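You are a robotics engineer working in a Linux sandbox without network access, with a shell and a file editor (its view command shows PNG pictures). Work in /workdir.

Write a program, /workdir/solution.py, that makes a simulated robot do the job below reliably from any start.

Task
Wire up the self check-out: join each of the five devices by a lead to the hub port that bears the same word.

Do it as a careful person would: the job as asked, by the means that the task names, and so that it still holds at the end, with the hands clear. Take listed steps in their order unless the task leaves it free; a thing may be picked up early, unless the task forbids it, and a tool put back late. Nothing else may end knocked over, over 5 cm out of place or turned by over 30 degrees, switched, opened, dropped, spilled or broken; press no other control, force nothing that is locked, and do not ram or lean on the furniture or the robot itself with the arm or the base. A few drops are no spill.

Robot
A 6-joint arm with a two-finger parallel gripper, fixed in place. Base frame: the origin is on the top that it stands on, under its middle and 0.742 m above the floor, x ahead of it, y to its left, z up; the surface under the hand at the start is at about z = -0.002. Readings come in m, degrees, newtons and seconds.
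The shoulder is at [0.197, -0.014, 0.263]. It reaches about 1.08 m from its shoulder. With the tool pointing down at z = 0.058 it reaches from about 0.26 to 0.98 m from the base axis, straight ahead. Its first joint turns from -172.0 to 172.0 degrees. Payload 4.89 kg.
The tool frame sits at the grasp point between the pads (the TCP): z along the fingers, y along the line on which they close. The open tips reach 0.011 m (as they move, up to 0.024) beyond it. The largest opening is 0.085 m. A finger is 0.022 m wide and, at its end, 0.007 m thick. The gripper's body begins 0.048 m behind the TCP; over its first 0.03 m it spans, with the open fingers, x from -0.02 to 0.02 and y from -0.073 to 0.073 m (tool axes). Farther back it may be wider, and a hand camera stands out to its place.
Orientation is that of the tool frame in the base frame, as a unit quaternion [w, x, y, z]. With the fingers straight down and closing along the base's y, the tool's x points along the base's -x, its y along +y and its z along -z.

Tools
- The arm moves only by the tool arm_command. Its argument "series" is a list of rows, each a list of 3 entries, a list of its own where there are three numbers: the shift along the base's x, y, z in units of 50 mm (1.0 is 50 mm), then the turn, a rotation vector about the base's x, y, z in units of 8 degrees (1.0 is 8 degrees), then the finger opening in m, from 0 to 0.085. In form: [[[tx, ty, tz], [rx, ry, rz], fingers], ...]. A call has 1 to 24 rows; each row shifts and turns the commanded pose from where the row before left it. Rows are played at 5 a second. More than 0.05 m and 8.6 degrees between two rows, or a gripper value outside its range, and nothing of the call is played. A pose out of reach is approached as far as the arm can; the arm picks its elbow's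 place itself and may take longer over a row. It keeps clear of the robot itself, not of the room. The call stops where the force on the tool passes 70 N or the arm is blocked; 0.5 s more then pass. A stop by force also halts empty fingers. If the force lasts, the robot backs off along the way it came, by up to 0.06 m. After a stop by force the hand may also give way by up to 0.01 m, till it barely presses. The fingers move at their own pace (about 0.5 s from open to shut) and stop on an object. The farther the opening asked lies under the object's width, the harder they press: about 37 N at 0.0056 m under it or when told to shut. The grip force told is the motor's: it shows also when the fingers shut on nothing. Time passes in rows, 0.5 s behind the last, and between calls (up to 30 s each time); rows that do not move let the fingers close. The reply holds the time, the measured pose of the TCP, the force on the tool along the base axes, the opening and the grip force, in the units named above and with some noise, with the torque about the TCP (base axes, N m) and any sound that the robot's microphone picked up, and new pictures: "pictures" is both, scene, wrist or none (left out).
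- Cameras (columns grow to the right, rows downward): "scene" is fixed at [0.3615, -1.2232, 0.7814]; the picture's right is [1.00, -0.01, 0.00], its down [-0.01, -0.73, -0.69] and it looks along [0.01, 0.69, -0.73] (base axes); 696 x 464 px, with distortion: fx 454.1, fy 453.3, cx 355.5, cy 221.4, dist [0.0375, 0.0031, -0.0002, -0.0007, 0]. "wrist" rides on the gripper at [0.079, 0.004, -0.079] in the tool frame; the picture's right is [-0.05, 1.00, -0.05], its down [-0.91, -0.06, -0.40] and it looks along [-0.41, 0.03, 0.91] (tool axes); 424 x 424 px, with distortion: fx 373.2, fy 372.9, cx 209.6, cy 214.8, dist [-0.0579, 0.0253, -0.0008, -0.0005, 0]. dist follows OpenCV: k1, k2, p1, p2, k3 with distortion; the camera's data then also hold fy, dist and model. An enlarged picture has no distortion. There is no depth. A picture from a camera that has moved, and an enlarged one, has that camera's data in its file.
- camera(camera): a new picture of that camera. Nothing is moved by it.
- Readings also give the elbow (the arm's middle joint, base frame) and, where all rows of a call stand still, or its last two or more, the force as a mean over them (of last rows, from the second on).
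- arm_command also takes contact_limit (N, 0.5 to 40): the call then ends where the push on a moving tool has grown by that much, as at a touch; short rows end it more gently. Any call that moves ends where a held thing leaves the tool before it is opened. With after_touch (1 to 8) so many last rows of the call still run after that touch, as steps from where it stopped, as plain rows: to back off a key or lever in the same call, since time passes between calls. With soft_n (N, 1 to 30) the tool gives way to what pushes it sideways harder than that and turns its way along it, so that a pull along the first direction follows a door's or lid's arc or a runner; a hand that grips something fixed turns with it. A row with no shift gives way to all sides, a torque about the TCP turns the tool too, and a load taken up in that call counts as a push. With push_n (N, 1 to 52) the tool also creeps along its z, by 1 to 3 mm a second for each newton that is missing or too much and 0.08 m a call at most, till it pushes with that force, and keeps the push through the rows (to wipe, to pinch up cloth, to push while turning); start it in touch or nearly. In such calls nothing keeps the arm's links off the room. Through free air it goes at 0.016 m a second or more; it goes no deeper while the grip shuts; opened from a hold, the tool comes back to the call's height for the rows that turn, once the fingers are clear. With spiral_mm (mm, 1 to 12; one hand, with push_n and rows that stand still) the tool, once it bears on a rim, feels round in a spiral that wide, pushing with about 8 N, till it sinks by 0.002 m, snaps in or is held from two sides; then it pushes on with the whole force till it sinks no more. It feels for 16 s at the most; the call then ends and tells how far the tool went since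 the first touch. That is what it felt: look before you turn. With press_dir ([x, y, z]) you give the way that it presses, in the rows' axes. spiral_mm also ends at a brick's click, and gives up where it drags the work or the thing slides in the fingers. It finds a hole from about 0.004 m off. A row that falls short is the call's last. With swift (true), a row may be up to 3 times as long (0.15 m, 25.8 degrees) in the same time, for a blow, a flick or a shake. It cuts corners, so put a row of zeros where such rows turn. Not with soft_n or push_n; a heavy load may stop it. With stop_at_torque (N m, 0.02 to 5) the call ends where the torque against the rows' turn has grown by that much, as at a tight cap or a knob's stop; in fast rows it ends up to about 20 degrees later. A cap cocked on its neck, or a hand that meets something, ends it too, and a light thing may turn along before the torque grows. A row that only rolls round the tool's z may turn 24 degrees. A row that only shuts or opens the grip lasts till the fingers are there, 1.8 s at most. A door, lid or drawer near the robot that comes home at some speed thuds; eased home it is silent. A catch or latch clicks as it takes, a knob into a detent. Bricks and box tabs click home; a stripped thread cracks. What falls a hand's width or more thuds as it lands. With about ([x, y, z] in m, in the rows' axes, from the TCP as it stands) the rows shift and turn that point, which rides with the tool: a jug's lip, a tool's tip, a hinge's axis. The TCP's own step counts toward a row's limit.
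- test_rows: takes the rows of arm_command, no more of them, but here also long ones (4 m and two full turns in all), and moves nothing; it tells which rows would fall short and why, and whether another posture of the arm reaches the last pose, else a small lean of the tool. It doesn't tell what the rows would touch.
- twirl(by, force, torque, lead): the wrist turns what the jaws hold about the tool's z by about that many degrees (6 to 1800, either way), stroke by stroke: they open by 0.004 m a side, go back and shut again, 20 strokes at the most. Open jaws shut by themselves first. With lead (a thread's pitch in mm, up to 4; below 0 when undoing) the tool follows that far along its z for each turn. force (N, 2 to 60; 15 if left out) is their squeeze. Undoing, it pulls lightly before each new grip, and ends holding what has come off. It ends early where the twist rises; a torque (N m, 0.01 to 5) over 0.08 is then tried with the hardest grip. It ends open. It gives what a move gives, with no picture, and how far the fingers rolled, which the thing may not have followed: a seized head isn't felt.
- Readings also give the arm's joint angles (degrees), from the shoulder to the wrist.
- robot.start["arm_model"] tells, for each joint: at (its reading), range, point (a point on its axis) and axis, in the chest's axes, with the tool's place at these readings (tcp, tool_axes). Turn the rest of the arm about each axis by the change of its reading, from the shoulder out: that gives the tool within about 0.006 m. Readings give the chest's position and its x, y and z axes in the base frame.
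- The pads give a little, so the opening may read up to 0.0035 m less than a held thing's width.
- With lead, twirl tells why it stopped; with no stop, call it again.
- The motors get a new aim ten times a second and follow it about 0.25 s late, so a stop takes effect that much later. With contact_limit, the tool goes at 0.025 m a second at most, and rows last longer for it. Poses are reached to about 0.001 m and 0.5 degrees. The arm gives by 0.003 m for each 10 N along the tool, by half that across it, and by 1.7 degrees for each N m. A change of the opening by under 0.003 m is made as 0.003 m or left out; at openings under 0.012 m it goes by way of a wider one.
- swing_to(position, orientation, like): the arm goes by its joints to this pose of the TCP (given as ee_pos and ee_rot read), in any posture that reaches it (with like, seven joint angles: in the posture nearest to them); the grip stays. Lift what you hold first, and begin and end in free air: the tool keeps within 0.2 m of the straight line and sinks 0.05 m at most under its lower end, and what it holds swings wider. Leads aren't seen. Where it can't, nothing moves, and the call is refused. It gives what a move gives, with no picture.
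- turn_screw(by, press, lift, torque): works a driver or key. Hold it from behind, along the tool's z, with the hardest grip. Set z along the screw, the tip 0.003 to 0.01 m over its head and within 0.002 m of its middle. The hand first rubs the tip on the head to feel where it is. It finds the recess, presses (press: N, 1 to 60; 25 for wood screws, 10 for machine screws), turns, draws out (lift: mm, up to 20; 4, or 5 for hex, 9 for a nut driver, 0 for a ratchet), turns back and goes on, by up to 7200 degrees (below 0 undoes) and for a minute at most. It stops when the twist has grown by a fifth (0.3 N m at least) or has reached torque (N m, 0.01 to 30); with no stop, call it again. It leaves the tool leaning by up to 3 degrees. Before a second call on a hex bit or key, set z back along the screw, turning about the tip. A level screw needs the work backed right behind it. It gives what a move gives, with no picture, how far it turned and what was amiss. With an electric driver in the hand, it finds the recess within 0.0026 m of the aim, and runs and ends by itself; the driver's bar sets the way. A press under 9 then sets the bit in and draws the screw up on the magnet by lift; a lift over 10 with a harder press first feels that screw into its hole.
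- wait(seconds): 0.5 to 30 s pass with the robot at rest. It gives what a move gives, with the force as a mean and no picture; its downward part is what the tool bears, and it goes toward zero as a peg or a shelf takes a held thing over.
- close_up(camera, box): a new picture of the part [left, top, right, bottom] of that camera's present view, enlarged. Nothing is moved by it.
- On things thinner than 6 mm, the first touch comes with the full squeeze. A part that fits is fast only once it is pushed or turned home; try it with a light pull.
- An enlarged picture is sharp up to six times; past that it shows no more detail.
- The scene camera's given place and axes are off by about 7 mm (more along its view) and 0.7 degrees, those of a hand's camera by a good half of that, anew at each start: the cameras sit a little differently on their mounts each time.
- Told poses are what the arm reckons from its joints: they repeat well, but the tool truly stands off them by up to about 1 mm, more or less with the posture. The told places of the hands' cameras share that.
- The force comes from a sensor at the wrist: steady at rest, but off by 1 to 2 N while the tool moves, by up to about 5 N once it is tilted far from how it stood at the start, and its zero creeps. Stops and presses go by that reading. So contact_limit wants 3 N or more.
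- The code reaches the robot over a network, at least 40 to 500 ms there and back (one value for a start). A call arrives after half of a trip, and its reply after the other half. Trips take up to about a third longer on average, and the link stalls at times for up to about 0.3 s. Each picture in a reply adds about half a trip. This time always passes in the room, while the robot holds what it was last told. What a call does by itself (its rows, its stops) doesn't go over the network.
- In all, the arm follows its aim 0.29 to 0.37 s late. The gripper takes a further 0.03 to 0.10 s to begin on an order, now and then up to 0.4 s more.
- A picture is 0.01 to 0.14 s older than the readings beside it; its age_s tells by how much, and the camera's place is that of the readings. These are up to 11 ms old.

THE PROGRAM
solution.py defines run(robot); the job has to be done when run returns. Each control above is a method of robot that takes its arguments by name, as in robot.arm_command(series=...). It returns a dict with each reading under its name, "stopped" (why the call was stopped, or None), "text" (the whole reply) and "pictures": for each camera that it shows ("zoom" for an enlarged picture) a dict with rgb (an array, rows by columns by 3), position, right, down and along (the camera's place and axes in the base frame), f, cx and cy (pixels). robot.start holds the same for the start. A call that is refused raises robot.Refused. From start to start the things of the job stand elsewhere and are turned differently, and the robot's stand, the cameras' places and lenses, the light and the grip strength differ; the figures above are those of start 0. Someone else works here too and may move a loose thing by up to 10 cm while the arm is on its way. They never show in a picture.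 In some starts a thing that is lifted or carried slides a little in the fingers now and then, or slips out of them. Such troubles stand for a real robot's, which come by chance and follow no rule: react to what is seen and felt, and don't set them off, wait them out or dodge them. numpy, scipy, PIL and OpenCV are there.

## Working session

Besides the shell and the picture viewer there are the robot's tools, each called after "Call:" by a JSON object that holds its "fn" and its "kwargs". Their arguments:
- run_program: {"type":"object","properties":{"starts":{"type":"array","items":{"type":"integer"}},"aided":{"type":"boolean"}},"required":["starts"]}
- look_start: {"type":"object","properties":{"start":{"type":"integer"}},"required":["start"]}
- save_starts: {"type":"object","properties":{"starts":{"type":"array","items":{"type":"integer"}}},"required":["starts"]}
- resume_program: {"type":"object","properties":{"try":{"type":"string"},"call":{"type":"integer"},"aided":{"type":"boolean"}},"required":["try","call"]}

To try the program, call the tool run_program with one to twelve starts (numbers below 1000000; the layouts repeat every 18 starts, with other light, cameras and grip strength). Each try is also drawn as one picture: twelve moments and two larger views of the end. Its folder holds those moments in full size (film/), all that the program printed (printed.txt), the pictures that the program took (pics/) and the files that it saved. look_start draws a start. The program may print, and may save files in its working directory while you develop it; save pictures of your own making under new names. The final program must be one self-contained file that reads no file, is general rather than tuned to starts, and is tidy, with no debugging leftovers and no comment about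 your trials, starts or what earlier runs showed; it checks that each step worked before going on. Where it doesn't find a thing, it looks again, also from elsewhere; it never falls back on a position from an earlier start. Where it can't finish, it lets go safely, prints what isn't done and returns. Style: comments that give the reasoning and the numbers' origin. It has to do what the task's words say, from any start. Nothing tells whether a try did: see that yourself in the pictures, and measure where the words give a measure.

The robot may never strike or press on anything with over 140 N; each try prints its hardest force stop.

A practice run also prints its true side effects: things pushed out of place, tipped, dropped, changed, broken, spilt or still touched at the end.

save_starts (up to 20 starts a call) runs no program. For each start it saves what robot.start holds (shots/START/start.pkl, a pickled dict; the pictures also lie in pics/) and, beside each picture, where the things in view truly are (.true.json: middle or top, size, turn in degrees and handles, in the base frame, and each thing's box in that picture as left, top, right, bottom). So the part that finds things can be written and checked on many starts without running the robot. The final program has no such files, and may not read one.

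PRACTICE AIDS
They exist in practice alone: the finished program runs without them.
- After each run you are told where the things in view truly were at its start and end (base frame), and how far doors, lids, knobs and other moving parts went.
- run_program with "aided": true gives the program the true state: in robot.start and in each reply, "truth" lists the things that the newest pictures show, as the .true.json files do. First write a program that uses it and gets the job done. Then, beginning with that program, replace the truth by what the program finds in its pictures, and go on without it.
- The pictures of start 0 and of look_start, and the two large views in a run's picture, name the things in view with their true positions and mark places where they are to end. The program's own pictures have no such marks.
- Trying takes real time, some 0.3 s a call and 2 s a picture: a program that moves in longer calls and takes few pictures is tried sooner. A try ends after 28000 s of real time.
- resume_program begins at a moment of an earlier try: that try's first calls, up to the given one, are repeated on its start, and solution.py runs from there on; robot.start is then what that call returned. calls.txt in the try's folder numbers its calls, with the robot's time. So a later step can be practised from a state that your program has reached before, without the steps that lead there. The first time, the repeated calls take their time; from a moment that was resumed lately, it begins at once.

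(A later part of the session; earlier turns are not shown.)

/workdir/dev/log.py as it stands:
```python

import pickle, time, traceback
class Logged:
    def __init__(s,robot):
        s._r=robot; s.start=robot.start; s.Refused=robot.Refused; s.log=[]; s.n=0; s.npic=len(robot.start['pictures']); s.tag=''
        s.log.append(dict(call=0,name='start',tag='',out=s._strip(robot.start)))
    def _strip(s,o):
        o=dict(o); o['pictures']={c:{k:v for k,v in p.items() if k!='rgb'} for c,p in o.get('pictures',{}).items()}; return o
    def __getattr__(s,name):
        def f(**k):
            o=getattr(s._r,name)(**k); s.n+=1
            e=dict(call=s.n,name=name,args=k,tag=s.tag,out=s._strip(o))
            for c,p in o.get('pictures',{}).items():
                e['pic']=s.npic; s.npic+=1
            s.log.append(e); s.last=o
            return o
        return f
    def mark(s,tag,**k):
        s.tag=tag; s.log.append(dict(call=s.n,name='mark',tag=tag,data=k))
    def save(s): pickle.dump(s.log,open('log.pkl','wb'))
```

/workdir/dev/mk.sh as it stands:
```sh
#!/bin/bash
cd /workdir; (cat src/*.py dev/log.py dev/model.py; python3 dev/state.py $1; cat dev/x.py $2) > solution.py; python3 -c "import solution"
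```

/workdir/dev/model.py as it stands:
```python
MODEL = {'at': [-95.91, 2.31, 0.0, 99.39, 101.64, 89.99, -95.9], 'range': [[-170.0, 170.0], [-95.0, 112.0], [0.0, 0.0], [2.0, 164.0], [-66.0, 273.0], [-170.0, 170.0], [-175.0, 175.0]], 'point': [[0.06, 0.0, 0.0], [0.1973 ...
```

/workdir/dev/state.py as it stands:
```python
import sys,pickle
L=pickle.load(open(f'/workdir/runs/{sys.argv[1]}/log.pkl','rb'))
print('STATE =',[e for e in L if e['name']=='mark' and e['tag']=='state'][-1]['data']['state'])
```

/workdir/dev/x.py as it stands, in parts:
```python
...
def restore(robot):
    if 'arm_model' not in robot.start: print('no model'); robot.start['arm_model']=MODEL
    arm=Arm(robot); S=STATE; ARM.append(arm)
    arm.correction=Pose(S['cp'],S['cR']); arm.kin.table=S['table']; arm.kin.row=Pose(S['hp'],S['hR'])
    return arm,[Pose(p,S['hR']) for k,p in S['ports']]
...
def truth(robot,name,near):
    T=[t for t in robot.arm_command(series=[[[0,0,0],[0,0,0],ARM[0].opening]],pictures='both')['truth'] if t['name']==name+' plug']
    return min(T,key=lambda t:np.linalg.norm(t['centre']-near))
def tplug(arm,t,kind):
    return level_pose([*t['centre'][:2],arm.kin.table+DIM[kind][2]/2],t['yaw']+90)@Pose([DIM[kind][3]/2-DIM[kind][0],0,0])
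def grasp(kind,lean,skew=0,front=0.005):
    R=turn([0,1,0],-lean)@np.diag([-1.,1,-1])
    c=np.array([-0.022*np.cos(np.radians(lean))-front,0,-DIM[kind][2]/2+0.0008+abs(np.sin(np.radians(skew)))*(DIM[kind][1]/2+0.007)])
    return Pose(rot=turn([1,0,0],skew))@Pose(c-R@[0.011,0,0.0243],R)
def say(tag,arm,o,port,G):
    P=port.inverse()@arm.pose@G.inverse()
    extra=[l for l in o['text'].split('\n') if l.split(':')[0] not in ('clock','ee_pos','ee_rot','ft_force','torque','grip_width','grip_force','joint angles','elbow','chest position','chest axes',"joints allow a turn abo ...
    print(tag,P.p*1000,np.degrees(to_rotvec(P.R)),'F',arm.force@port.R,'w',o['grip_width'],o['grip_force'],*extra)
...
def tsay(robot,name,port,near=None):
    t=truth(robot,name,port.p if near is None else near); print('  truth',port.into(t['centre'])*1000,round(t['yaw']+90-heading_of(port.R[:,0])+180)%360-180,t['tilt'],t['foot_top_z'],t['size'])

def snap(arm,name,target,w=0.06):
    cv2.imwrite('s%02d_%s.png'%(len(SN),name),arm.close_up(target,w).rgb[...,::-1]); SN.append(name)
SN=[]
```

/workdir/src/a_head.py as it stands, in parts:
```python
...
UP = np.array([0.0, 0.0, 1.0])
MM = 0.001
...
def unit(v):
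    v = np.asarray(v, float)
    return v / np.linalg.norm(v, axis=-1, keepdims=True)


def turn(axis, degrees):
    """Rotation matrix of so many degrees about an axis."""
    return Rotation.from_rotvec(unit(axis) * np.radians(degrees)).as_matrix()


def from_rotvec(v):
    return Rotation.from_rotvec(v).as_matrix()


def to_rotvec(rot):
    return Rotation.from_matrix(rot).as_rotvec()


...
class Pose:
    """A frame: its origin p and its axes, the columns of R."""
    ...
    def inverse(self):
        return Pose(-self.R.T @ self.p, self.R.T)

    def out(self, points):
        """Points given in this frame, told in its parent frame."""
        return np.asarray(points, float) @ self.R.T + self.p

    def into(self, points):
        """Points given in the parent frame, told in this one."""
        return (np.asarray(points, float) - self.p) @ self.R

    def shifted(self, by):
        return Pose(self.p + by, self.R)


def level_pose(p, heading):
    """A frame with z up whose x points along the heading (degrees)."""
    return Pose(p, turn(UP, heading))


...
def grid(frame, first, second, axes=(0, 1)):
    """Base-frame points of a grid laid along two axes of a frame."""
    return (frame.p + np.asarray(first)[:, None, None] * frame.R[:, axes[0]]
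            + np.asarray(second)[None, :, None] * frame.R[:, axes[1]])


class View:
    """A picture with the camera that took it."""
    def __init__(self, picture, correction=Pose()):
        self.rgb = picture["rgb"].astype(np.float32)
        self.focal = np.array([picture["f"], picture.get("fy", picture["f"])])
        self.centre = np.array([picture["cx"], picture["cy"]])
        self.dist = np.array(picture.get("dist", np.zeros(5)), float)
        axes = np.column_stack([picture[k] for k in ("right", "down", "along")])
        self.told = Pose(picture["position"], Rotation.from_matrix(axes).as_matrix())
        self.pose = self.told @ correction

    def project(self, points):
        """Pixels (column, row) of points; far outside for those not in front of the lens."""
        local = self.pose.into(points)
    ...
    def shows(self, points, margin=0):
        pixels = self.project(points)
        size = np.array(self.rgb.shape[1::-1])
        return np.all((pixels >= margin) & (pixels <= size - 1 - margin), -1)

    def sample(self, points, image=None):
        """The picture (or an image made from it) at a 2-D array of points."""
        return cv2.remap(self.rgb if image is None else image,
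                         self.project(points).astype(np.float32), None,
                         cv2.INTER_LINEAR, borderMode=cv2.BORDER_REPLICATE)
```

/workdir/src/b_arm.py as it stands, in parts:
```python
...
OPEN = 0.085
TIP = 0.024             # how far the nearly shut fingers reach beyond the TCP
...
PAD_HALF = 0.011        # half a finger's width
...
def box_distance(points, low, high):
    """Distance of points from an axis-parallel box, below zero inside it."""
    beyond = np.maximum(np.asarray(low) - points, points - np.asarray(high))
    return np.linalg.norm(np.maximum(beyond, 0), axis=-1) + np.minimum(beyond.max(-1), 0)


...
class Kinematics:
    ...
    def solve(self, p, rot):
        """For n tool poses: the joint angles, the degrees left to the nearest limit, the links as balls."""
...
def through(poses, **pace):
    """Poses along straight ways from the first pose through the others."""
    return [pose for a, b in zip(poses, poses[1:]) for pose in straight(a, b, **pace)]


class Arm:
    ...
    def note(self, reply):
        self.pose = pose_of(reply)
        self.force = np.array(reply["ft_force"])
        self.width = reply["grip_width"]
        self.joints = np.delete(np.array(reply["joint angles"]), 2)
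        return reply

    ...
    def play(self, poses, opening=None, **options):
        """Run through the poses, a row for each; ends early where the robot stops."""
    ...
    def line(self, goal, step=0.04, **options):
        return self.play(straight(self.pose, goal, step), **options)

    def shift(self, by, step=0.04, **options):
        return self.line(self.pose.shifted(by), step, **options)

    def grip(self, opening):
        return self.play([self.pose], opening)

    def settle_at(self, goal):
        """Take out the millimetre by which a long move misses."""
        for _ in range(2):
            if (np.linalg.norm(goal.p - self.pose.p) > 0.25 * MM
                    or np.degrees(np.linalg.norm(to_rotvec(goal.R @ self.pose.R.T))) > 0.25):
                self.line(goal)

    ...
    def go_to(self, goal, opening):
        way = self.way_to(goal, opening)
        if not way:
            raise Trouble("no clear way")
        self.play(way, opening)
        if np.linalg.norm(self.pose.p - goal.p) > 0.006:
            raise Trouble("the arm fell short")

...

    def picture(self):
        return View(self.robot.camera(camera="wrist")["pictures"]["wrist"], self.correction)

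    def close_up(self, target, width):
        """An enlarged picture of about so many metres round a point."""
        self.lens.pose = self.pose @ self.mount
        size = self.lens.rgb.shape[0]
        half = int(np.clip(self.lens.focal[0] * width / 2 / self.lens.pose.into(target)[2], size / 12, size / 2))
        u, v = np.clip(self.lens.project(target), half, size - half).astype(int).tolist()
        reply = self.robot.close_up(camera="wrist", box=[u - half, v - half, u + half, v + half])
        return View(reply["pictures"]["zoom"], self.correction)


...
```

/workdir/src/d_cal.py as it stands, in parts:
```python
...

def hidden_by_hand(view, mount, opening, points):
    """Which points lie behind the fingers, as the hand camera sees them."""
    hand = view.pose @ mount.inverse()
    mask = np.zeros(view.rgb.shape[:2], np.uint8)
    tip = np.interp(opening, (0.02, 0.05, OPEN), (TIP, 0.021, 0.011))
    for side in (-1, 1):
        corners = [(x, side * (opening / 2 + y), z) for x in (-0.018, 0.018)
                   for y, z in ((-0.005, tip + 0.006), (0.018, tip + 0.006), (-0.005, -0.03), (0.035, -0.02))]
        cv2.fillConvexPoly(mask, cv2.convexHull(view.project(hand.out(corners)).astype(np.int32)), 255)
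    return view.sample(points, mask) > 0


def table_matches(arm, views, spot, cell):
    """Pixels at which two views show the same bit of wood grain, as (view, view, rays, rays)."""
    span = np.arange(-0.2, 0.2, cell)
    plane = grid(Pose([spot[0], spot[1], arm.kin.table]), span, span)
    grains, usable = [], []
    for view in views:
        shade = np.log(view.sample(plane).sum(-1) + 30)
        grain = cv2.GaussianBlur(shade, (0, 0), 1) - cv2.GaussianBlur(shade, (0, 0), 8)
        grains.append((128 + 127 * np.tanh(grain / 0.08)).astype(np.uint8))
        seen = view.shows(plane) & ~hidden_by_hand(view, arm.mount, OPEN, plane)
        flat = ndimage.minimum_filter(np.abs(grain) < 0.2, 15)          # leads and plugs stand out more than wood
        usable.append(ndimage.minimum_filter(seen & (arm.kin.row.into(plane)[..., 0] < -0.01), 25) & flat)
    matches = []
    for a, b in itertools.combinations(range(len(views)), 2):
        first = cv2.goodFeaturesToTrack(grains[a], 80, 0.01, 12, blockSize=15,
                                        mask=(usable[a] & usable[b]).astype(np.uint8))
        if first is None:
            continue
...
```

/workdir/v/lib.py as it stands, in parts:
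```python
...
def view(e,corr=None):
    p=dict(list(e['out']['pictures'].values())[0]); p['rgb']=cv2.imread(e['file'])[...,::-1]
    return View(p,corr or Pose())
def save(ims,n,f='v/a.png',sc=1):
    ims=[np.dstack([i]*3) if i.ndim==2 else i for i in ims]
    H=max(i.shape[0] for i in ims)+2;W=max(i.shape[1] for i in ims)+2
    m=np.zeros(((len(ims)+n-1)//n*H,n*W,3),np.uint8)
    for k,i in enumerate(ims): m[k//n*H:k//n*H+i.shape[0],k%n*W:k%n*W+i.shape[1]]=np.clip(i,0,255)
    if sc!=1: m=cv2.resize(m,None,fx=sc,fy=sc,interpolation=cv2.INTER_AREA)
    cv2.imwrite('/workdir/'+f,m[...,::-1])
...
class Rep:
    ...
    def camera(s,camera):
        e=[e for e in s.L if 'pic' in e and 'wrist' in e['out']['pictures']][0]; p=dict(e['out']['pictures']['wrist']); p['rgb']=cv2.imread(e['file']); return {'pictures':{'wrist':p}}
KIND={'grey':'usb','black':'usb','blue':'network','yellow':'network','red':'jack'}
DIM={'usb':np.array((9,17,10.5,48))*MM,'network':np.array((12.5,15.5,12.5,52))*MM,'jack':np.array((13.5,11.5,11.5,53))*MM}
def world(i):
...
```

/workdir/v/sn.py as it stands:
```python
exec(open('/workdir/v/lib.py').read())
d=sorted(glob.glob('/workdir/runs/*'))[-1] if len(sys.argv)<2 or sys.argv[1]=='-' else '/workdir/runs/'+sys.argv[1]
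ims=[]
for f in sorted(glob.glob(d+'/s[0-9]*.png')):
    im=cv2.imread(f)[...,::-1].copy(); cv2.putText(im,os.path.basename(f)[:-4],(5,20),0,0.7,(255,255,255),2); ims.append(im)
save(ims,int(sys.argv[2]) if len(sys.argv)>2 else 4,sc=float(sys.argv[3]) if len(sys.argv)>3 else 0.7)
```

View /workdir/v/a.png

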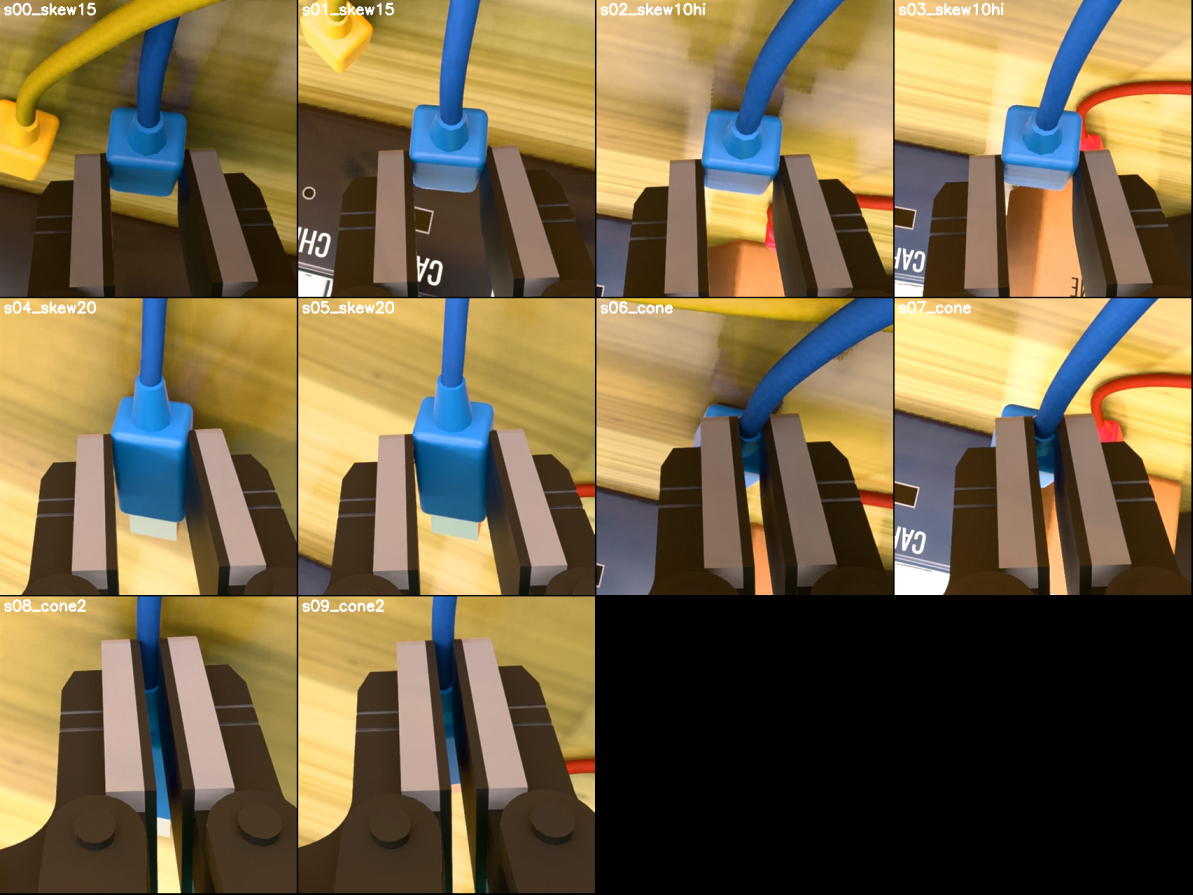

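```bash
cd /workdir && sed -i 's/rgb\[...,::-1\]); SN/rgb[...,::-1].astype(np.uint8)); SN/' dev/x.py && cat > dev/e8.py <<'E'
def deep(lean,skew,x=-0.017,z=0.013):
    R=turn([1,0,0],skew)@turn([0,1,0],-lean)@np.diag([-1.,1,-1])
    return Pose(np.array([x,0,0])-R@[0,0,z],R)
def go(robot):
    arm,ports=restore(robot); name,kind='blue','network'; port=ports[5]; d=port.R[:,0]; n=0.012
    G=grasp(kind,20)
    t=truth(robot,name,ports[8].p); P=tplug(arm,t,kind)
    arm.go_to((P@G).shifted(0.055*UP),0.03); arm.line((P@G).shifted(0.004*UP)); arm.settle_at(P@G)
    say('grip',arm,arm.grip(0),P,G)
    arm.play(through([arm.pose,arm.pose.shifted(0.035*UP),port@Pose([-0.025,0,0])@G],step=0.02))
    arm.settle_at(port@Pose([-n-0.002,0,0])@G)
    say('in',arm,arm.line(port@Pose([-0.004,0,0])@G,0.002,contact_limit=12),port,G)
    say('in',arm,arm.grip(0.028),port,G); tsay(robot,name,port); snap(arm,'half',port.out([-0.02,0,0]))
    G=deep(20,-30); x=-0.0055
    arm.line(port@Pose([x,0,0])@G); arm.settle_at(port@Pose([x,0,0])@G); snap(arm,'open',port.out([-0.02,0,0]))
    say('regrip',arm,arm.grip(0),port,G); tsay(robot,name,port); snap(arm,'shut',port.out([-0.02,0,0]))
    for k in range(4): say('  out',arm,arm.shift(-0.003*d),port,G)
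    arm.shift(-0.02*d); tsay(robot,name,port);  snap(arm,'out',(arm.pose@G.inverse()).out([-0.0145,0,0]))
    port=ports[9]
    say('far',arm,arm.line(port@Pose([-0.03,0,0])@G,0.025),port,G)
    arm.settle_at(port@Pose([-n-0.002,0,0])@G); tsay(robot,name,port); snap(arm,'far',(arm.pose@G.inverse()).out([-0.0145,0,0]))
    for dy,dz in ((0,0),(0.001,0),(0.0015,0),(0.002,0),(-0.001,0),(-0.0015,0),(-0.002,0),(0,0.001),(0,0.0015),(0,0.002),(0,-0.001),(0,-0.0015),(0,-0.002)):
        arm.settle_at(port@Pose([-n-0.002,dy,dz])@G)
        say('in %.1f %.1f'%(dy*1e3,dz*1e3),arm,arm.line(port@Pose([-0.004,dy,dz])@G,0.002,contact_limit=8),port,G)
        arm.line(port@Pose([-n-0.003,0,0])@G)
    arm.settle_at(port@Pose([-n-0.002,0.0025,0.002])@G); tsay(robot,name,port)
    o=arm.play([arm.pose]*2,push_n=18,press_dir=d.tolist(),spiral_mm=5); say('spiral',arm,o,port,G); print(o['clock']-robot.log[-2]['out']['clock'])
    tsay(robot,name,port); snap(arm,'spiral',(arm.pose@G.inverse()).out([-0.0145,0,0]))
    arm.grip(0.028); arm.shift(-0.05*arm.pose.R[:,2])
E
dev/mk.sh 009_start8 dev/e8.py
```

```text
(no output)
```

Call:
{"fn": "resume_program", "kwargs": {"try": "009_start8", "call": 101, "aided": true}}

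```text
start 8: the program ran to its end; ended at 254 s after 94 calls; force stops 0; side effects: none; picture: runs/012_start8/film.png
truly, at the start (base frame, m): grey lead middle [0.265, -0.335, -0.003]; grey plug middle [0.35, -0.366, 0.0], turned -99.0 degrees; grey plug middle [0.314, -0.285, 0.0], turned -86.0 degrees; black lead middle [0.231, -0.289, -0.003]; black plug middle [0.352, -0.433, 0.0], turned -86.0 degrees; black plug middle [0.329, -0.129, 0.0], turned -86.0 degrees; yellow lead middle [0.291, -0.736, -0.002]; yellow plug middle [0.383, -0.576, 0.001], turned -94.0 degrees; yellow plug middle [0.488, -0.932, 0.0], turned -99.0 degrees; blue lead middle [0.252, -0.686, -0.001]; blue plug middle [0.365, -0.548, 0.0], turned -81.0 degrees; blue plug middle [0.332, -0.792, 0.001], turned -68.0 degrees; red lead middle [0.373, -0.71, -0.003]; red plug middle [0.403, -0.635, 0.0], turned -57.0 degrees; red plug middle [0.443, -0.724, 0.0], turned -56.0 degrees
truly, at the end (base frame, m): grey lead middle [0.265, -0.335, -0.003]; grey plug middle [0.35, -0.366, 0.0], turned -99.0 degrees; grey plug middle [0.314, -0.285, 0.0], turned -86.0 degrees; black lead middle [0.231, -0.289, -0.003]; black plug middle [0.352, -0.433, 0.0], turned -86.0 degrees; black plug middle [0.329, -0.129, 0.0], turned -86.0 degrees; yellow lead middle [0.305, -0.871, -0.001]; yellow plug middle [0.485, -0.931, 0.0], turned -53.0 degrees; blue lead middle [0.347, -0.783, -0.002]; blue plug middle [0.451, -0.918, 0.001], turned -170.0 degrees; blue plug middle [0.3, -0.828, 0.0], turned -122.0 degrees; red lead middle [0.378, -0.726, -0.003]
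ne, as far along as the tool got
in 1.0 0.0 [-6.   0.1 -0. ] [-0.1 -0.1 -0.1] F [-5.   0.2 -0.8] w 0.0188 25.7
in 1.5 0.0 [-7.   0.5  0.1] [-0.4  0.3 -0.1] F [-4.  -2.4 -0.5] w 0.0188 25.9
in 2.0 0.0 [-6.1  0.7  0.3] [-0.4  0.5 -0.6] F [-4.2 -3.  -0.4] w 0.0188 26.1
in -1.0 0.0 [-11.2  -1.5  -0. ] [-0.2  0.3 -0.7] F [-1.   0.6 -0.7] w 0.0188 25.3 stopped in row 6: the force on the tool changed by as much as was asked; the commanded pose now lies on the row's line, as far along as the tool got
in -1.5 0.0 [-11.3  -1.6  -0.1] [ 0.2  0.3 -0. ] F [-0.9  0.4 -0.1] w 0.0188 25.8 stopped in row 6: the force on the tool changed by as much as was asked; the commanded pose now lies on the row's line, as far along as the tool got
in -2.0 0.0 [-11.2  -2.2   0. ] [-0.1 -0.2 -0.2] F [-1.4  0.4 -0.1] w 0.0183 25.6 stopped in row 6: the force on the tool changed by as much as was asked; the commanded pose now lies on the row's line, as far along as the tool got
in 0.0 1.0 [-9.   0.2  0.4] [-0.2  0.3 -0.2] F [0.  0.2 0.2] w 0.0183 25.5 stopped in row 5: the force on the tool changed by as much as was asked; the commanded pose now lies on the row's line, as far along as the tool got
in 0.0 1.5 [-6.9  0.5  0.4] [ 0.2  0.3 -0. ] F [-1.3  0.2  0.3] w 0.0183 26.1 stopped in row 6: the force on the tool changed by as much as was asked; the commanded pose now lies on the row's line, as far along as the tool got
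in 0.0 2.0 [-5.9  0.5  0.4] [ 0.2  0.2 -0.4] F [-5.5  0.5 -3.1] w 0.0183 26.0
in 0.0 -1.0 [-7.4  0.3 -0.3] [ 0.3 -0.3 -0.1] F [ 2.4  0.1 -0.5] w 0.0183 26.0 stopped in row 6: the force on the tool changed by as much as was asked; the commanded pose now lies on the row's line, as far along as the tool got
in 0.0 -1.5 [-9.3 -0.3 -0.7] [-0.3 -0.   0.1] F [ 0.6  1.5 -0.4] w 0.0183 25.9 stopped in row 4: the force on the tool changed by as much as was asked; the commanded pose now lies on the row's line, as far along as the tool got
in 0.0 -2.0 [-9.1 -0.4 -0.8] [ 0.1  0.2 -0. ] F [-1.6  0.5  2. ] w 0.0183 25.9 stopped in row 5: the force on the tool changed by as much as was asked; the commanded pose now lies on the row's line, as far along as the tool got
  truth [-26.8   1.8   1.7] 2 94 [0.026, 0.043] [0.015, 0.012, 0.05]
spiral [-9.9 -3.9 -0.1] [-0.5  1.5  0. ] F [-8.5 -0.3  1.7] w 0.0148 25.9 mean force: [-8.88, 0.21, -0.75] the tool went since the first touch: [0.002, -0.0057, -0.0013]
17.899999999999977
  truth [-24.2  -3.4   0.7] 1 81 [0.021, 0.046] [0.015, 0.012, 0.05]
```

```bash
cd /workdir && python3 v/sn.py - 3
```

```text
(no output)
```

View /workdir/v/a.png

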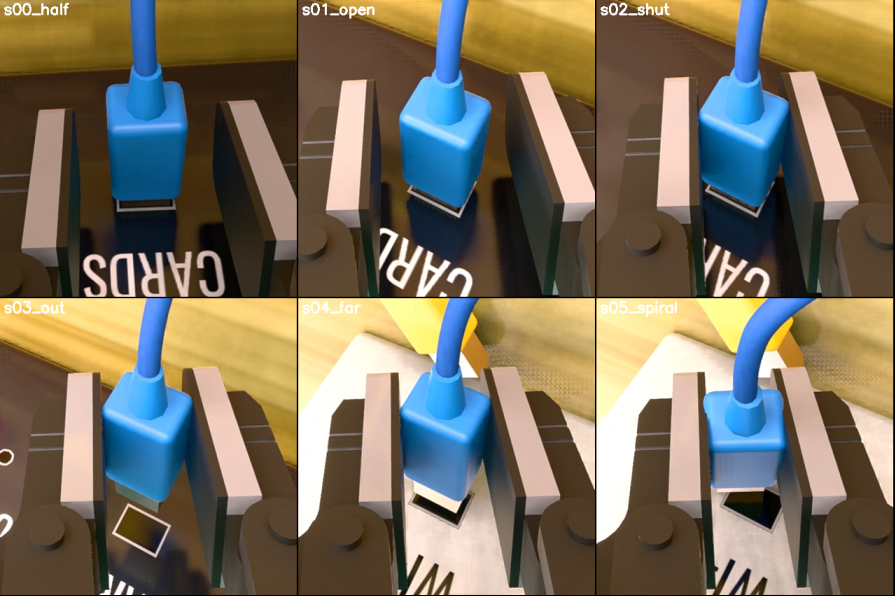

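```bash
cd /workdir && head -17 runs/012_start8/printed.txt | cut -c1-130
```

```text
grip [ 0.6 -1.   0.8] [-0.   0.  -0.2] F [-0.3 -0.4  0. ] w 0.0148 25.4 mean force: [-0.2, -0.54, -0.09]
in [-6.  -0.4  0.4] [-0.2  0.5 -0.3] F [-6.1 -0.7  1.5] w 0.0148 25.9
in [-6.  -0.4  0.4] [-0.2  0.5 -0.4] F [-0.3 -0.8 -0.1] w 0.0281 0.1 mean force: [-0.29, -0.86, 0.09]
  truth [-18.8   0.2  -0.4] 0 91 [0.027, 0.039] [0.015, 0.012, 0.05]
regrip [-5.5  0.1  0.6] [-0.6 -0.  -0.3] F [-0.8  0.1 -0.3] w 0.0188 25.6 mean force: [-0.54, -0.06, -0.33]
  truth [-18.8   0.2  -0.4] 0 91 [0.026, 0.039] [0.015, 0.012, 0.05]
  out [-7.4  0.6  0.5] [-0.5 -0.2 -0.1] F [ 3.1 -0.1  0. ] w 0.0188 26.1
  out [-11.2   0.7   0.4] [-0.5  0.  -0.2] F [-0.  -0.3 -0.6] w 0.0188 26.5
  out [-14.6   0.8   0.2] [-0.5  0.  -0.2] F [ 0.8 -0.4 -0.3] w 0.0188 25.6
  out [-17.4   0.2   0.2] [-0.5  0.  -0.2] F [ 0.   0.5 -0.3] w 0.0188 25.3
  truth [-49.9   0.5  -0.4] 0 91 [0.026, 0.039] [0.015, 0.012, 0.05]
far [-30.7  -0.9   0.7] [ 0.2  0.3 -0.1] F [ 0.   0.  -1.1] w 0.0188 25.7
  truth [-27.   -0.2  -1.3] 1 91 [0.026, 0.039] [0.015, 0.012, 0.05]
in 0.0 0.0 [-8.9  0.1  0.2] [ 0.2  0.2 -0.1] F [ 1.   0.6 -0.5] w 0.0188 26.2 stopped in row 5: the force on the tool changed by a
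in 1.0 0.0 [-6.   0.1 -0. ] [-0.1 -0.1 -0.1] F [-5.   0.2 -0.8] w 0.0188 25.7
in 1.5 0.0 [-7.   0.5  0.1] [-0.4  0.3 -0.1] F [-4.  -2.4 -0.5] w 0.0188 25.9
in 2.0 0.0 [-6.1  0.7  0.3] [-0.4  0.5 -0.6] F [-4.2 -3.  -0.4] w 0.0188 26.1
```

```bash
cd /workdir && cat > v/s3.py <<'E'
exec(open('v/lib.py').read())
import collections
S=collections.defaultdict(list)
def hsv(c): return cv2.cvtColor(np.float32([[c]])/255,cv2.COLOR_RGB2HSV)[0,0]
for i in range(18):
    L,arm,ports,sc,T=world(i)
    for e in L:
        if 'pic' in e and e['tag'] in('table','zoom','near'):
            v=view(e,arm.correction); w=np.median(v.rgb[::4,::4].reshape(-1,3),0); wv=np.percentile(v.rgb.max(-1),60)
            h=hsv(w); S['wood'].append([(h[0]+60)%360-60,h[1],h[2],1,i])
            for t in T:
                P=tplug(arm,t,sc); n=t['name'].split()[0]; d=DIM[KIND[n]]*sc
                g=grid(P@Pose([0,0,d[2]/2]),np.linspace(-0.023,-0.005,8),np.linspace(-0.003,0.003,4))
                if v.shows(g).all() and not hidden_by_hand(v,arm.mount,OPEN,g).any():
                    c=np.median(v.sample(g).reshape(-1,3),0); h=hsv(c); S[n].append([(h[0]+60)%360-60,h[1],h[2],c.max()/wv,i])
np.set_printoptions(precision=2)
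for n,a in S.items():
    a=np.array(a); print(n,len(a))
    for k,nm in enumerate(('hue','sat','val','rel')): print('   ',nm,np.percentile(a[:,k],[0,1,5,50,95,99,100]),a[a[:,k].argmin(),4],a[a[:,k].argmax(),4])
E
python3 v/s3.py
```

```text
wood 656
    hue [23.08 24.73 27.13 40.56 56.57 59.2  66.09] 13.0 11.0
    sat [0.3  0.41 0.49 0.67 0.88 0.93 0.96] 0.0 6.0
    val [0.22 0.34 0.41 0.56 0.73 0.79 0.87] 12.0 5.0
    rel [1. 1. 1. 1. 1. 1. 1.] 0.0 0.0
yellow 167
    hue [37.55 39.52 41.52 49.39 63.07 65.59 65.67] 9.0 0.0
    sat [0.59 0.69 0.74 0.86 1.   1.   1.  ] 1.0 2.0
    val [0.44 0.47 0.52 0.72 0.99 1.   1.  ] 10.0 8.0
    rel [0.85 0.87 0.92 1.15 1.47 1.55 1.69] 3.0 1.0
blue 188
    hue [199.93 200.15 201.95 209.59 216.99 218.28 219.51] 8.0 17.0
    sat [0.57 0.63 0.7  0.83 0.93 0.95 0.96] 10.0 14.0
    val [0.33 0.37 0.4  0.55 0.71 0.75 0.76] 10.0 0.0
    rel [0.61 0.64 0.68 0.89 1.13 1.18 1.2 ] 3.0 7.0
red 186
    hue [-4.45 -4.26 -3.18 10.64 17.57 19.04 19.14] 9.0 11.0
    sat [0.68 0.71 0.75 0.88 1.   1.   1.  ] 10.0 11.0
    val [0.35 0.37 0.4  0.56 0.77 0.84 0.9 ] 10.0 8.0
    rel [0.65 0.68 0.72 0.93 1.12 1.2  1.26] 10.0 8.0
grey 180
    hue [-11.88   0.35  52.58 161.7  247.34 262.5  278.82] 9.0 17.0
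    sat [0.01 0.01 0.02 0.08 0.2  0.26 0.3 ] 9.0 0.0
    val [0.25 0.31 0.34 0.45 0.58 0.64 0.69] 10.0 8.0
    rel [0.48 0.55 0.59 0.77 0.99 1.41 1.91] 3.0 9.0
black 182
    hue [ 13.51  22.56  49.79 135.77 185.39 198.76 208.75] 9.0 1.0
    sat [0.04 0.04 0.1  0.43 0.72 0.79 0.84] 1.0 6.0
    val [0.02 0.02 0.04 0.08 0.16 0.18 0.23] 10.0 11.0
    rel [0.03 0.04 0.08 0.14 0.26 0.34 0.47] 10.0 14.0
```

```bash
cd /workdir && cat > src/f_plugs.py <<'E'


# ---------------------------------------------------------------- finding the plugs

# Lengths of the metal nose, the body and the strain relief, then the body's width and height, in mm.
PLUG_SIZES = {"usb": (9, 28, 11, 17, 10.5), "network": (13, 28, 11, 15.5, 12.5), "jack": (14, 28, 11, 11.5, 11.5)}
PLUG_ROUNDING = 1.5 * MM
RELIEF_RADII = (3.3 * MM, 2.4 * MM)

# For each colour of lead: its plugs' kind, and the ranges of hue (degrees), saturation and
# brightness (as a part of the table's) that it takes on in any light.
LEADS = {"grey": ("usb", (-60, 300), (0, 0.38), (0.42, 2.2)),
         "red": ("jack", (-18, 23), (0.55, 1), (0.45, 2)),
         "blue": ("network", (188, 232), (0.42, 1), (0.4, 2)),
         "black": ("usb", (-60, 300), (0, 1), (0, 0.42)),
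         "yellow": ("network", (32, 76), (0.5, 1), (0.65, 3))}


class Lead:
    """A lead's looks and the shape of its plugs. A plug's frame lies where nose and body meet, x along the nose."""

    def __init__(self, name, scale):
        self.name = name
        self.kind, *self.colour = LEADS[name]
        self.nose, self.body, self.relief, self.width, self.height = np.array(PLUG_SIZES[self.kind]) * MM * scale
        self.middle = np.array([-self.body / 2, 0, 0])
        self.half = np.array([self.body, self.width, self.height]) / 2
        self.radii = np.array(RELIEF_RADII) * scale

    def has_colour(self, rgb, view):
        hue, saturation, value = np.moveaxis(cv2.cvtColor(rgb, cv2.COLOR_RGB2HSV), -1, 0)
        values = ((hue + 60) % 360 - 60, saturation, value / view.brightness)
        return np.all([(low <= v) & (v <= high) for v, (low, high) in zip(values, self.colour)], 0)

    def outline(self, eye):
        """The plug's outline as seen from a point of its own frame: points, directions along it, outward normals."""
        core, stretches = self.half - PLUG_ROUNDING, []
        for axis, sides in itertools.product(range(3), itertools.product((-1, 1), repeat=2)):
            corner = np.insert(sides, axis, 0)
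            if np.sum(corner * (eye - self.middle) > core) == 1:        # just one of the edge's faces shows
                along = np.eye(3)[axis]
                normal = unit(np.cross(along, self.middle + corner * core - eye))
                normal *= np.sign(normal @ corner)
                count = round(core[axis] / (1.3 * MM))
                stretches += [(self.middle + (corner + k * along) * core + PLUG_ROUNDING * normal, along, normal)
                              for k in (2 * np.arange(count) + 1) / count - 1]
        on_body = len(stretches)
        along = np.array([1.0, 0, 0])
        for side, k in itertools.product((-1, 1), (0.13, 0.37, 0.61, 0.85)):
            normal = side * unit(np.cross(along, eye))
            stretches.append((np.interp(k, (0, 1), self.radii) * normal - (self.body + k * self.relief) * along,
                              along, normal))
        points, along, normals = np.swapaxes(stretches, 0, 1)

        # Where the body and the relief overlap in the picture, no edge shows.
        sight = points[:, None] + unit(points - eye)[:, None] * np.arange(-25, 25, 1.5)[:, None] * MM
        over_body = box_distance(sight, self.middle - self.half, self.middle + self.half).min(1) < 0.5 * MM
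        over_relief = box_distance(sight, (-self.body - 2 * self.relief, 0, 0), (-self.body, 0, 0)).min(1) < self.radii[0]
        shown = ~np.concatenate([over_relief[:on_body], over_body[on_body:]])
        return points[shown], along[shown], normals[shown]


def plug_guesses(view, lead, spot, radius, row, count):
    """Frames of the likeliest plugs lying round a spot: even patches of their colour and size, unlike their rim."""
    span = np.arange(-radius - 0.03, radius + 0.03, MM)
    plane = grid(Pose([spot[0], spot[1], row.p[2] + lead.height / 2]), span, span)
    rgb = cv2.GaussianBlur(view.sample(plane), (0, 0), 0.8)
    likely = ndimage.minimum_filter(lead.has_colour(rgb, view) & view.sees(plane), 4) & (row.into(plane)[..., 0] < 0)
    at = np.argwhere(likely[30:-30:2, 30:-30:2]) * 2 + 30
    if not len(at):
        return []
    colour, cells = np.log(rgb + 25).reshape(-1, 3), at @ (len(span), 1)
    inner, outer = lead.width / MM / 2 - 3, lead.width / MM / 2 + 4
    # Probes in mm from the body's middle: on the body and the relief; beside both, and on the nose.
    inside = [(x, y) for x in (-10, 0, 10) for y in (-inner, inner)] + [(-17, 0), (-21, 0)]
    outside = [(x, side * y) for x, y in ((-9, outer), (0, outer), (9, outer), (-20, 7), (19, 3)) for side in (-1, 1)]
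    headings, scores = np.arange(0, 360, 10), []
    for heading in headings:
        steps = np.round(np.array(inside + outside) @ turn(UP, heading)[:2, :2].T).astype(int) @ (len(span), 1)
        probes = colour[steps[:, None] + cells]
        unlike = np.linalg.norm(probes - probes[:6].mean(0), axis=-1)
        spread = unlike[:len(inside)].mean(0) + 0.06
        scores.append(np.mean(np.log(unlike[len(inside):] + 0.03), 0) - np.log(spread))
    best, which, guesses = np.max(scores, 0), np.argmax(scores, 0), []
    while len(guesses) < count and best.max() > 0:
        k = best.argmax()
        guesses.append(level_pose(plane[tuple(at[k])], headings[which[k]]) @ Pose(-lead.middle))
        best[np.linalg.norm(at - at[k], axis=1) < 10] = 0
    return guesses


def edge_profiles(view, lead, plug, within):
    """How strong an edge lies at each offset from each bit of the outline, and how the bits move with the plug."""
    points, along, normals = lead.outline(plug.into(view.pose.p))
    seen = view.sees(plug.out(points)[None])[0]
    points, along, normals = points[seen], along[seen], normals[seen]
    pixel = np.linalg.norm(plug.p - view.pose.p) / view.focal[0]
    reach = int(2 * within / pixel) + 4
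    offsets = np.arange(-reach, reach + 1) * pixel / 2
    strength = np.zeros((0, len(offsets) - 4))
    if seen.any():
        across = points[:, None] + offsets[:, None] * normals[:, None]
        colour = np.log(25 + np.mean([view.sample(plug.out(across + k * MM * along[:, None]))
                                      for k in np.linspace(-1.2, 1.2, 7)], 0))
        step = np.linalg.norm(colour[:, 4:] - colour[:, :-4], axis=-1)
        strength = step / (step.max(1, keepdims=True) + 0.08)       # 0.08: about the step that grain and noise make
    return offsets[2:-2], strength, np.hstack([normals, np.cross(points - lead.middle, normals)])


def fit_plug(views, lead, guess, doubt, within=4 * MM):
    """Draw the plug's outline onto the edges in some pictures. Gives its frame and how well it fits, 0 to 1.

    The doubt tells how far off the guess may be: mm along and degrees about the plug's own axes.
    """
    doubt = np.array(doubt) * np.repeat([MM, np.radians(1)], 3)
    change, plug = np.zeros(6), guess
    for blur in np.geomspace(within / 2, 0.25 * MM, 12):
        normal, pull = np.eye(6), -change
        for view in views:
            offsets, strength, moves = edge_profiles(view, lead, plug, 3 * blur)
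            weights = strength ** 4 * np.exp(-0.5 * (offsets / blur) ** 2) + 1e-9
            trust = np.sqrt(weights.max(1, initial=0)) / blur ** 2
            moves = moves * doubt
            normal += moves.T * trust @ moves
            pull += moves.T * trust @ (weights @ offsets / weights.sum(1))
        change = change + np.linalg.solve(normal, pull)
        shift, spin = np.split(change * doubt, 2)
        plug = guess @ Pose(lead.middle + shift, from_rotvec(spin)) @ Pose(-lead.middle)
    fits = []
    for view in views:
        offsets, strength, _ = edge_profiles(view, lead, plug, 2 * MM)
        fits.append(strength[:, np.abs(offsets) < 0.3 * MM].max(1).sum() / max(len(strength), 12))
    return plug, np.mean(fits)
E
python3 - <<'E'
p='/workdir/src/a_head.py'; s=open(p).read()
s=s.replace('''        self.pose = self.told @ correction
''','''        self.pose = self.told @ correction
        self.brightness = np.percentile(self.rgb[::4, ::4].max(-1), 60)
        self.fingers = np.zeros(self.rgb.shape[:2], np.uint8)
''').replace('''    def sample(self''','''    def sees(self, points):
        """Which of a 2-D array of points are in the picture and not where the fingers are."""
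        return self.shows(points, 3) & (self.sample(points, self.fingers) == 0)

    def sample(self''')
open(p,'w').write(s)
p='/workdir/src/b_arm.py'; s=open(p).read()
s=s.replace('''    def picture(self):
        return View(self.robot.camera(camera="wrist")["pictures"]["wrist"], self.correction)
''','''    def hand_view(self, picture):
        """A picture of the hand camera, with the fingers marked in it."""
        view = View(picture, self.correction)
        tip = np.interp(self.width, (0.02, 0.05, OPEN), (TIP, 0.021, 0.011))
        for side in (-1, 1):
            corners = [(x, side * (self.width / 2 + y), z) for x in (-PAD_HALF, PAD_HALF)
                       for y, z in ((0, tip), (0.007, tip), (0.013, tip - 0.006), (0, -0.03), (0.03, -0.02))]
            cv2.fillConvexPoly(view.fingers, cv2.convexHull(view.project(self.pose.out(corners)).astype(np.int32)), 255)
        view.fingers = ndimage.maximum_filter(view.fingers, 2 * int(view.focal[0] / 200) + 1)       # 0.6 mm more
        return view

    def picture(self):
        return self.hand_view(self.robot.camera(camera="wrist")["pictures"]["wrist"])
''').replace('''        return View(reply["pictures"]["zoom"], self.correction)''','''        return self.hand_view(reply["pictures"]["zoom"])''')
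open(p,'w').write(s)
p='/workdir/src/d_cal.py'; s=open(p).read()
s=s[:s.index('def hidden_by_hand')]+s[s.index('def table_matches'):]
s=s.replace("seen = view.shows(plane) & ~hidden_by_hand(view, arm.mount, OPEN, plane)","seen = view.shows(plane) & (view.sample(plane, ndimage.maximum_filter(view.fingers, 45)) == 0)")
open(p,'w').write(s)
E
cat >> v/lib.py <<'E'
def hview(arm,L,e):
    k=[i for i,x in enumerate(L) if x is e][0]
    while 'ee_pos' not in L[k].get('out',{}): k-=1
    arm.note(L[k]['out'])
    p=dict(list(e['out']['pictures'].values())[0]); p['rgb']=cv2.imread(e['file'])[...,::-1]
    return arm.hand_view(p)
def draw(v,lead,P,im=None,col=(255,0,255)):
    im=v.rgb.astype(np.uint8).copy() if im is None else im
    for p in v.project(P.out(lead.outline(P.into(v.pose.p))[0])): cv2.circle(im,(int(p[0]*16),int(p[1]*16)),20,col,-1,cv2.LINE_AA,4)
    return im
def tpl(arm,t,lead): return level_pose([*t['centre'][:2],arm.kin.table+lead.height/2],t['yaw']+90)@Pose([(lead.body+lead.relief-lead.nose)/2,0,0])
def diff(A,B): D=A.inverse()@B; return np.r_[D.p*1000,np.degrees(to_rotvec(D.R))]
E
cat > v/s4.py <<'E'
exec(open('v/lib.py').read())
# dims by joint fit
import collections
data=collections.defaultdict(list)
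for i in (0,2,3,6,7,8,11,14,16):
    L,arm,ports,sc,T=world(i)
    for t in T:
        V=[hview(arm,L,e) for a,e in zip(L,L[1:]) if 'pic' in e and a['name']=='mark' and a['tag'] in('zoom','near') and a['data']['t']['name']==t['name'] and np.linalg.norm(np.subtract(a['data']['t']['centre'],t['centre']))<0.005]
        n=t['name'].split()[0]
        if len(V)>=3: data[KIND[n]].append((n,sc,V[-3:],arm,t))
for kind,D in data.items():
  for it in range(3):
    R=[];E=[];Q=[]
    for n,sc,V,arm,t in D[::2]:
        lead=Lead(n,sc); T0=tpl(arm,t,lead); P,q=fit_plug(V,lead,T0,(3,3,1,3,3,10)); E.append(diff(T0,P)); Q.append(q)
        A=[];b=[]
        for v in V:
            o,s,m=edge_profiles(v,lead,P,0.8*MM); pts,al,nr=lead.outline(P.into(v.pose.p)); seen=v.sees(P.out(pts)[None])[0]; pts,nr=pts[seen],nr[seen]
            w=s**6; off=w@o/w.sum(1); ok=s.max(1)>0.55; body=pts[:,0]>-lead.body-0.0005; k=(-pts[:,0]-lead.body)/lead.relief
            X=np.c_[m,np.abs(nr)*body[:,None]/2,(1-np.abs(nr).sum(1))*body,~body*(1-k),~body*k]
            A.append(X[ok]);b.append(off[ok])
        A=np.vstack(A);b=np.concatenate(b); Pm=np.eye(len(b))-A[:,:6]@np.linalg.pinv(A[:,:6]); R.append((Pm@A[:,6:],Pm@b*1000))
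    A=np.vstack([r[0] for r in R]);b=np.concatenate([r[1] for r in R])
    x=optimize.least_squares(lambda x:A@x-b,np.zeros(6),loss='cauchy',f_scale=0.1).x
    s=list(PLUG_SIZES[kind]); s[1]+=x[0]; s[3]+=x[1]; s[4]+=x[2]; PLUG_SIZES[kind]=s; PLUG_ROUNDING+=x[3]*MM; RELIEF_RADII=np.add(RELIEF_RADII,x[4:]*MM)
    if it==2: print(kind,np.array(s),PLUG_ROUNDING*1000,RELIEF_RADII*1000,'res',np.median(np.abs(A@x-b)),'q',np.percentile(Q,[0,50]),'\n   ',np.median(E,0),np.std(E,0))
E
time python3 v/s4.py
```

```text
usb [ 9.    28.072 11.    16.789  9.617] 0.6673576186964373 [3.948 2.667] res 0.1714435492841943 q [0.641 0.815] 
    [-0.115 -0.053  0.249  2.372  0.154  0.093] [0.44  0.337 0.425 3.531 0.219 0.383]
network [13.    28.653 11.    15.268 12.309] 1.6982295973962132 [3.958 2.615] res 0.1515195959953352 q [0.704 0.82 ] 
    [-0.166  0.035 -0.151  0.123 -0.05   0.053] [0.327 0.476 0.348 2.055 0.213 0.324]
jack [14.    28.627 11.    11.484 11.597] 2.199833639862717 [3.854 2.553] res 0.1890384950502833 q [0.8   0.835] 
    [-0.197 -0.055 -0.257  0.827 -0.099  0.03 ] [0.48  0.372 0.407 1.113 0.18  0.224]
real	0m18.164s
user	0m18.391s
sys	0m0.304s
```

```bash
cd /workdir && python3 - <<'E'
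s=open('v/s4.py').read()
s=s.replace("for v in V:\n            o,s,m","for iv,v in enumerate(V):\n            o,s,m").replace("X=np.c_[m,","X=np.c_[m[:,3:],m[:,:3]*(iv==0),m[:,:3]*(iv==1),m[:,:3]*(iv==2),")
s=s.replace("Pm=np.eye(len(b))-A[:,:6]@np.linalg.pinv(A[:,:6]); R.append((Pm@A[:,6:],Pm@b*1000))","B=A[:,:12]*np.repeat([100,1],[3,9]); Pm=np.eye(len(b))-B@np.linalg.solve(B.T@B+np.diag([3,3,0]+[0.05]*9),B.T); R.append((Pm@A[:,12:],Pm@b*1000))")
s=s.replace("(3,3,1,3,3,10)","(3,3,.1,.3,.3,10)").replace("        A=[];b=[]\n","        A=[];b=[]\n        if it==2 and len(E) in(2,4): ims.extend(cv2.resize(draw(v,lead,P)[62:362,62:362],None,fx=1.3,fy=1.3) for v in V[1:2])\n").replace("data=coll","ims=[];data=coll")
s+="save(ims,3)\n"
open('v/s4.py','w').write(s)
E
python3 v/s4.py
```

```text
usb [ 9.    28.435 11.    17.254 10.029] 1.5524897930987833 [3.988 2.607] res 0.07741397548211212 q [0.635 0.786] 
    [-0.073 -0.06  -0.03   0.029  0.019  0.092] [0.433 0.34  0.157 0.07  0.137 0.368]
network [13.    28.68  11.    15.352 12.394] 1.9219689420493344 [3.917 2.59 ] res 0.044780504364836354 q [0.692 0.815] 
    [-0.187  0.037 -0.089  0.015 -0.088  0.039] [0.334 0.479 0.131 0.089 0.115 0.343]
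jack [14.    28.428 11.    11.047 11.488] 1.5947577597423128 [3.86  2.499] res 0.043682494293686466 q [0.728 0.802] 
    [-0.298 -0.061 -0.07   0.008 -0.085 -0.015] [0.452 0.414 0.147 0.051 0.136 0.184]
```

View /workdir/v/a.png

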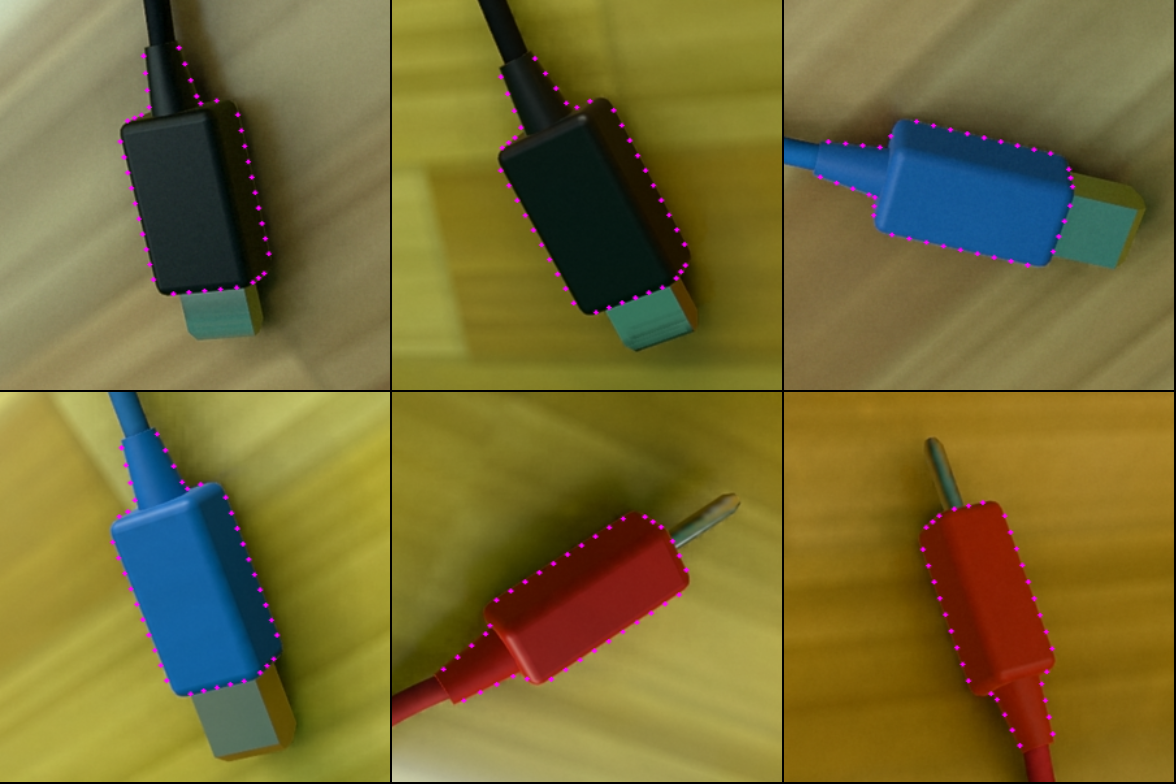

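```bash
cd /workdir && python3 - <<'E'
p='src/f_plugs.py'; s=open(p).read()
s=s.replace('{"usb": (9, 28, 11, 17, 10.5), "network": (13, 28, 11, 15.5, 12.5), "jack": (14, 28, 11, 11.5, 11.5)}','{"usb": (9.0, 28.7, 10.3, 17.4, 10.3),\n              "network": (13.0, 28.7, 10.3, 15.4, 12.3),\n              "jack": (14.0, 28.7, 10.3, 11.4, 11.4)}').replace("PLUG_ROUNDING = 1.5","PLUG_ROUNDING = 1.85").replace("(3.3 * MM, 2.4 * MM)","(3.9 * MM, 2.65 * MM)")
open(p,'w').write(s)
E
cat > v/s5.py <<'E'
exec(open('v/lib.py').read())
from multiprocessing import Pool
cv2.setNumThreads(1)
def one(i):
    L,arm,ports,sc,T=world(i); out=[]
    for a,e in zip(L,L[1:]):
        if 'pic' in e and e['tag']=='table':
            v=hview(arm,L,e); spot=arm.kin.row.out([-0.14,a['data']['y'],0])
            for n in LEADS:
                lead=Lead(n,sc); TT=[tpl(arm,t,lead) for t in T if t['name'].startswith(n)]
                vis=[v.sees(P.out([[[0.012,0,0],[-0.04,0,0],[-0.014,0.012,0],[-0.014,-0.012,0]]])).all() and np.abs(P.out(lead.middle)-spot)[:2].max()<0.195 for P in TT]; hit=[0]*len(TT)
                for r,g in enumerate(plug_guesses(v,lead,spot,0.2,arm.kin.row,6)):
                    P,q=fit_plug([v],lead,g,(3,3,0,0,0,10))
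                    k=np.argmin([np.linalg.norm(P.p-Q.p) for Q in TT]); d=diff(TT[k],P)
                    ok=np.linalg.norm(d[:2])<2 and abs(d[5])<4; hit[k]+=ok
                    crop=cv2.getRectSubPix(draw(v,lead,P) if not ok else v.rgb.astype(np.uint8),(70,70),v.project(P.out(lead.middle)).tolist())
                    out.append((i,n,'tp' if ok else 'fp',r,q,d,diff(TT[k],g),crop,vis[k]))
                for k,P in enumerate(TT):
                    if vis[k] and not hit[k]: out.append((i,n,'miss',0,0,None,None,cv2.getRectSubPix(v.rgb.astype(np.uint8),(70,70),v.project(P.out(lead.middle)).tolist()),True))
    return out
with Pool(2) as p: O=sum(p.map(one,range(18)),[])
np.set_printoptions(precision=2); ims=[]
for n in LEADS:
    tp=[o for o in O if o[1]==n and o[2]=='tp' and o[8]]; fp=[o for o in O if o[1]==n and o[2]=='fp']; ms=[o for o in O if o[1]==n and o[2]=='miss']
    print(n,len(tp),'miss',len(ms),'rank',np.bincount([o[3] for o in tp]),'q',np.percentile([o[4] for o in tp],[0,5,50]),'fp',len(fp),np.sort([o[4] for o in fp])[-5:])
    for o in ms[:6]+sorted(fp,key=lambda o:-o[4])[:5]:
        im=cv2.resize(o[7],None,fx=2,fy=2); cv2.putText(im,'%d %s %s %.2f'%(o[0],n[:3],o[2],o[4]),(2,12),0,0.42,(255,255,255),1); ims.append(im)
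save(ims,9)
E
time python3 v/s5.py
```

```text
multiprocessing.pool.RemoteTraceback: 
"""
Traceback (most recent call last):
  File "/workdir/v/s5.py", line 8, in one
    v=hview(arm,L,e); spot=arm.kin.row.out([-0.14,a['data']['y'],0])
                                                  ~^^^^^^^^
KeyError: 'data'
"""

The above exception was the direct cause of the following exception:

Traceback (most recent call last):
  File "/workdir/v/s5.py", line 21, in <module>
    with Pool(2) as p: O=sum(p.map(one,range(18)),[])
                             ~~~~~^^^^^^^^^^^^^^^
KeyError: 'data'

real	0m0.685s
user	0m0.910s
sys	0m0.099s
```

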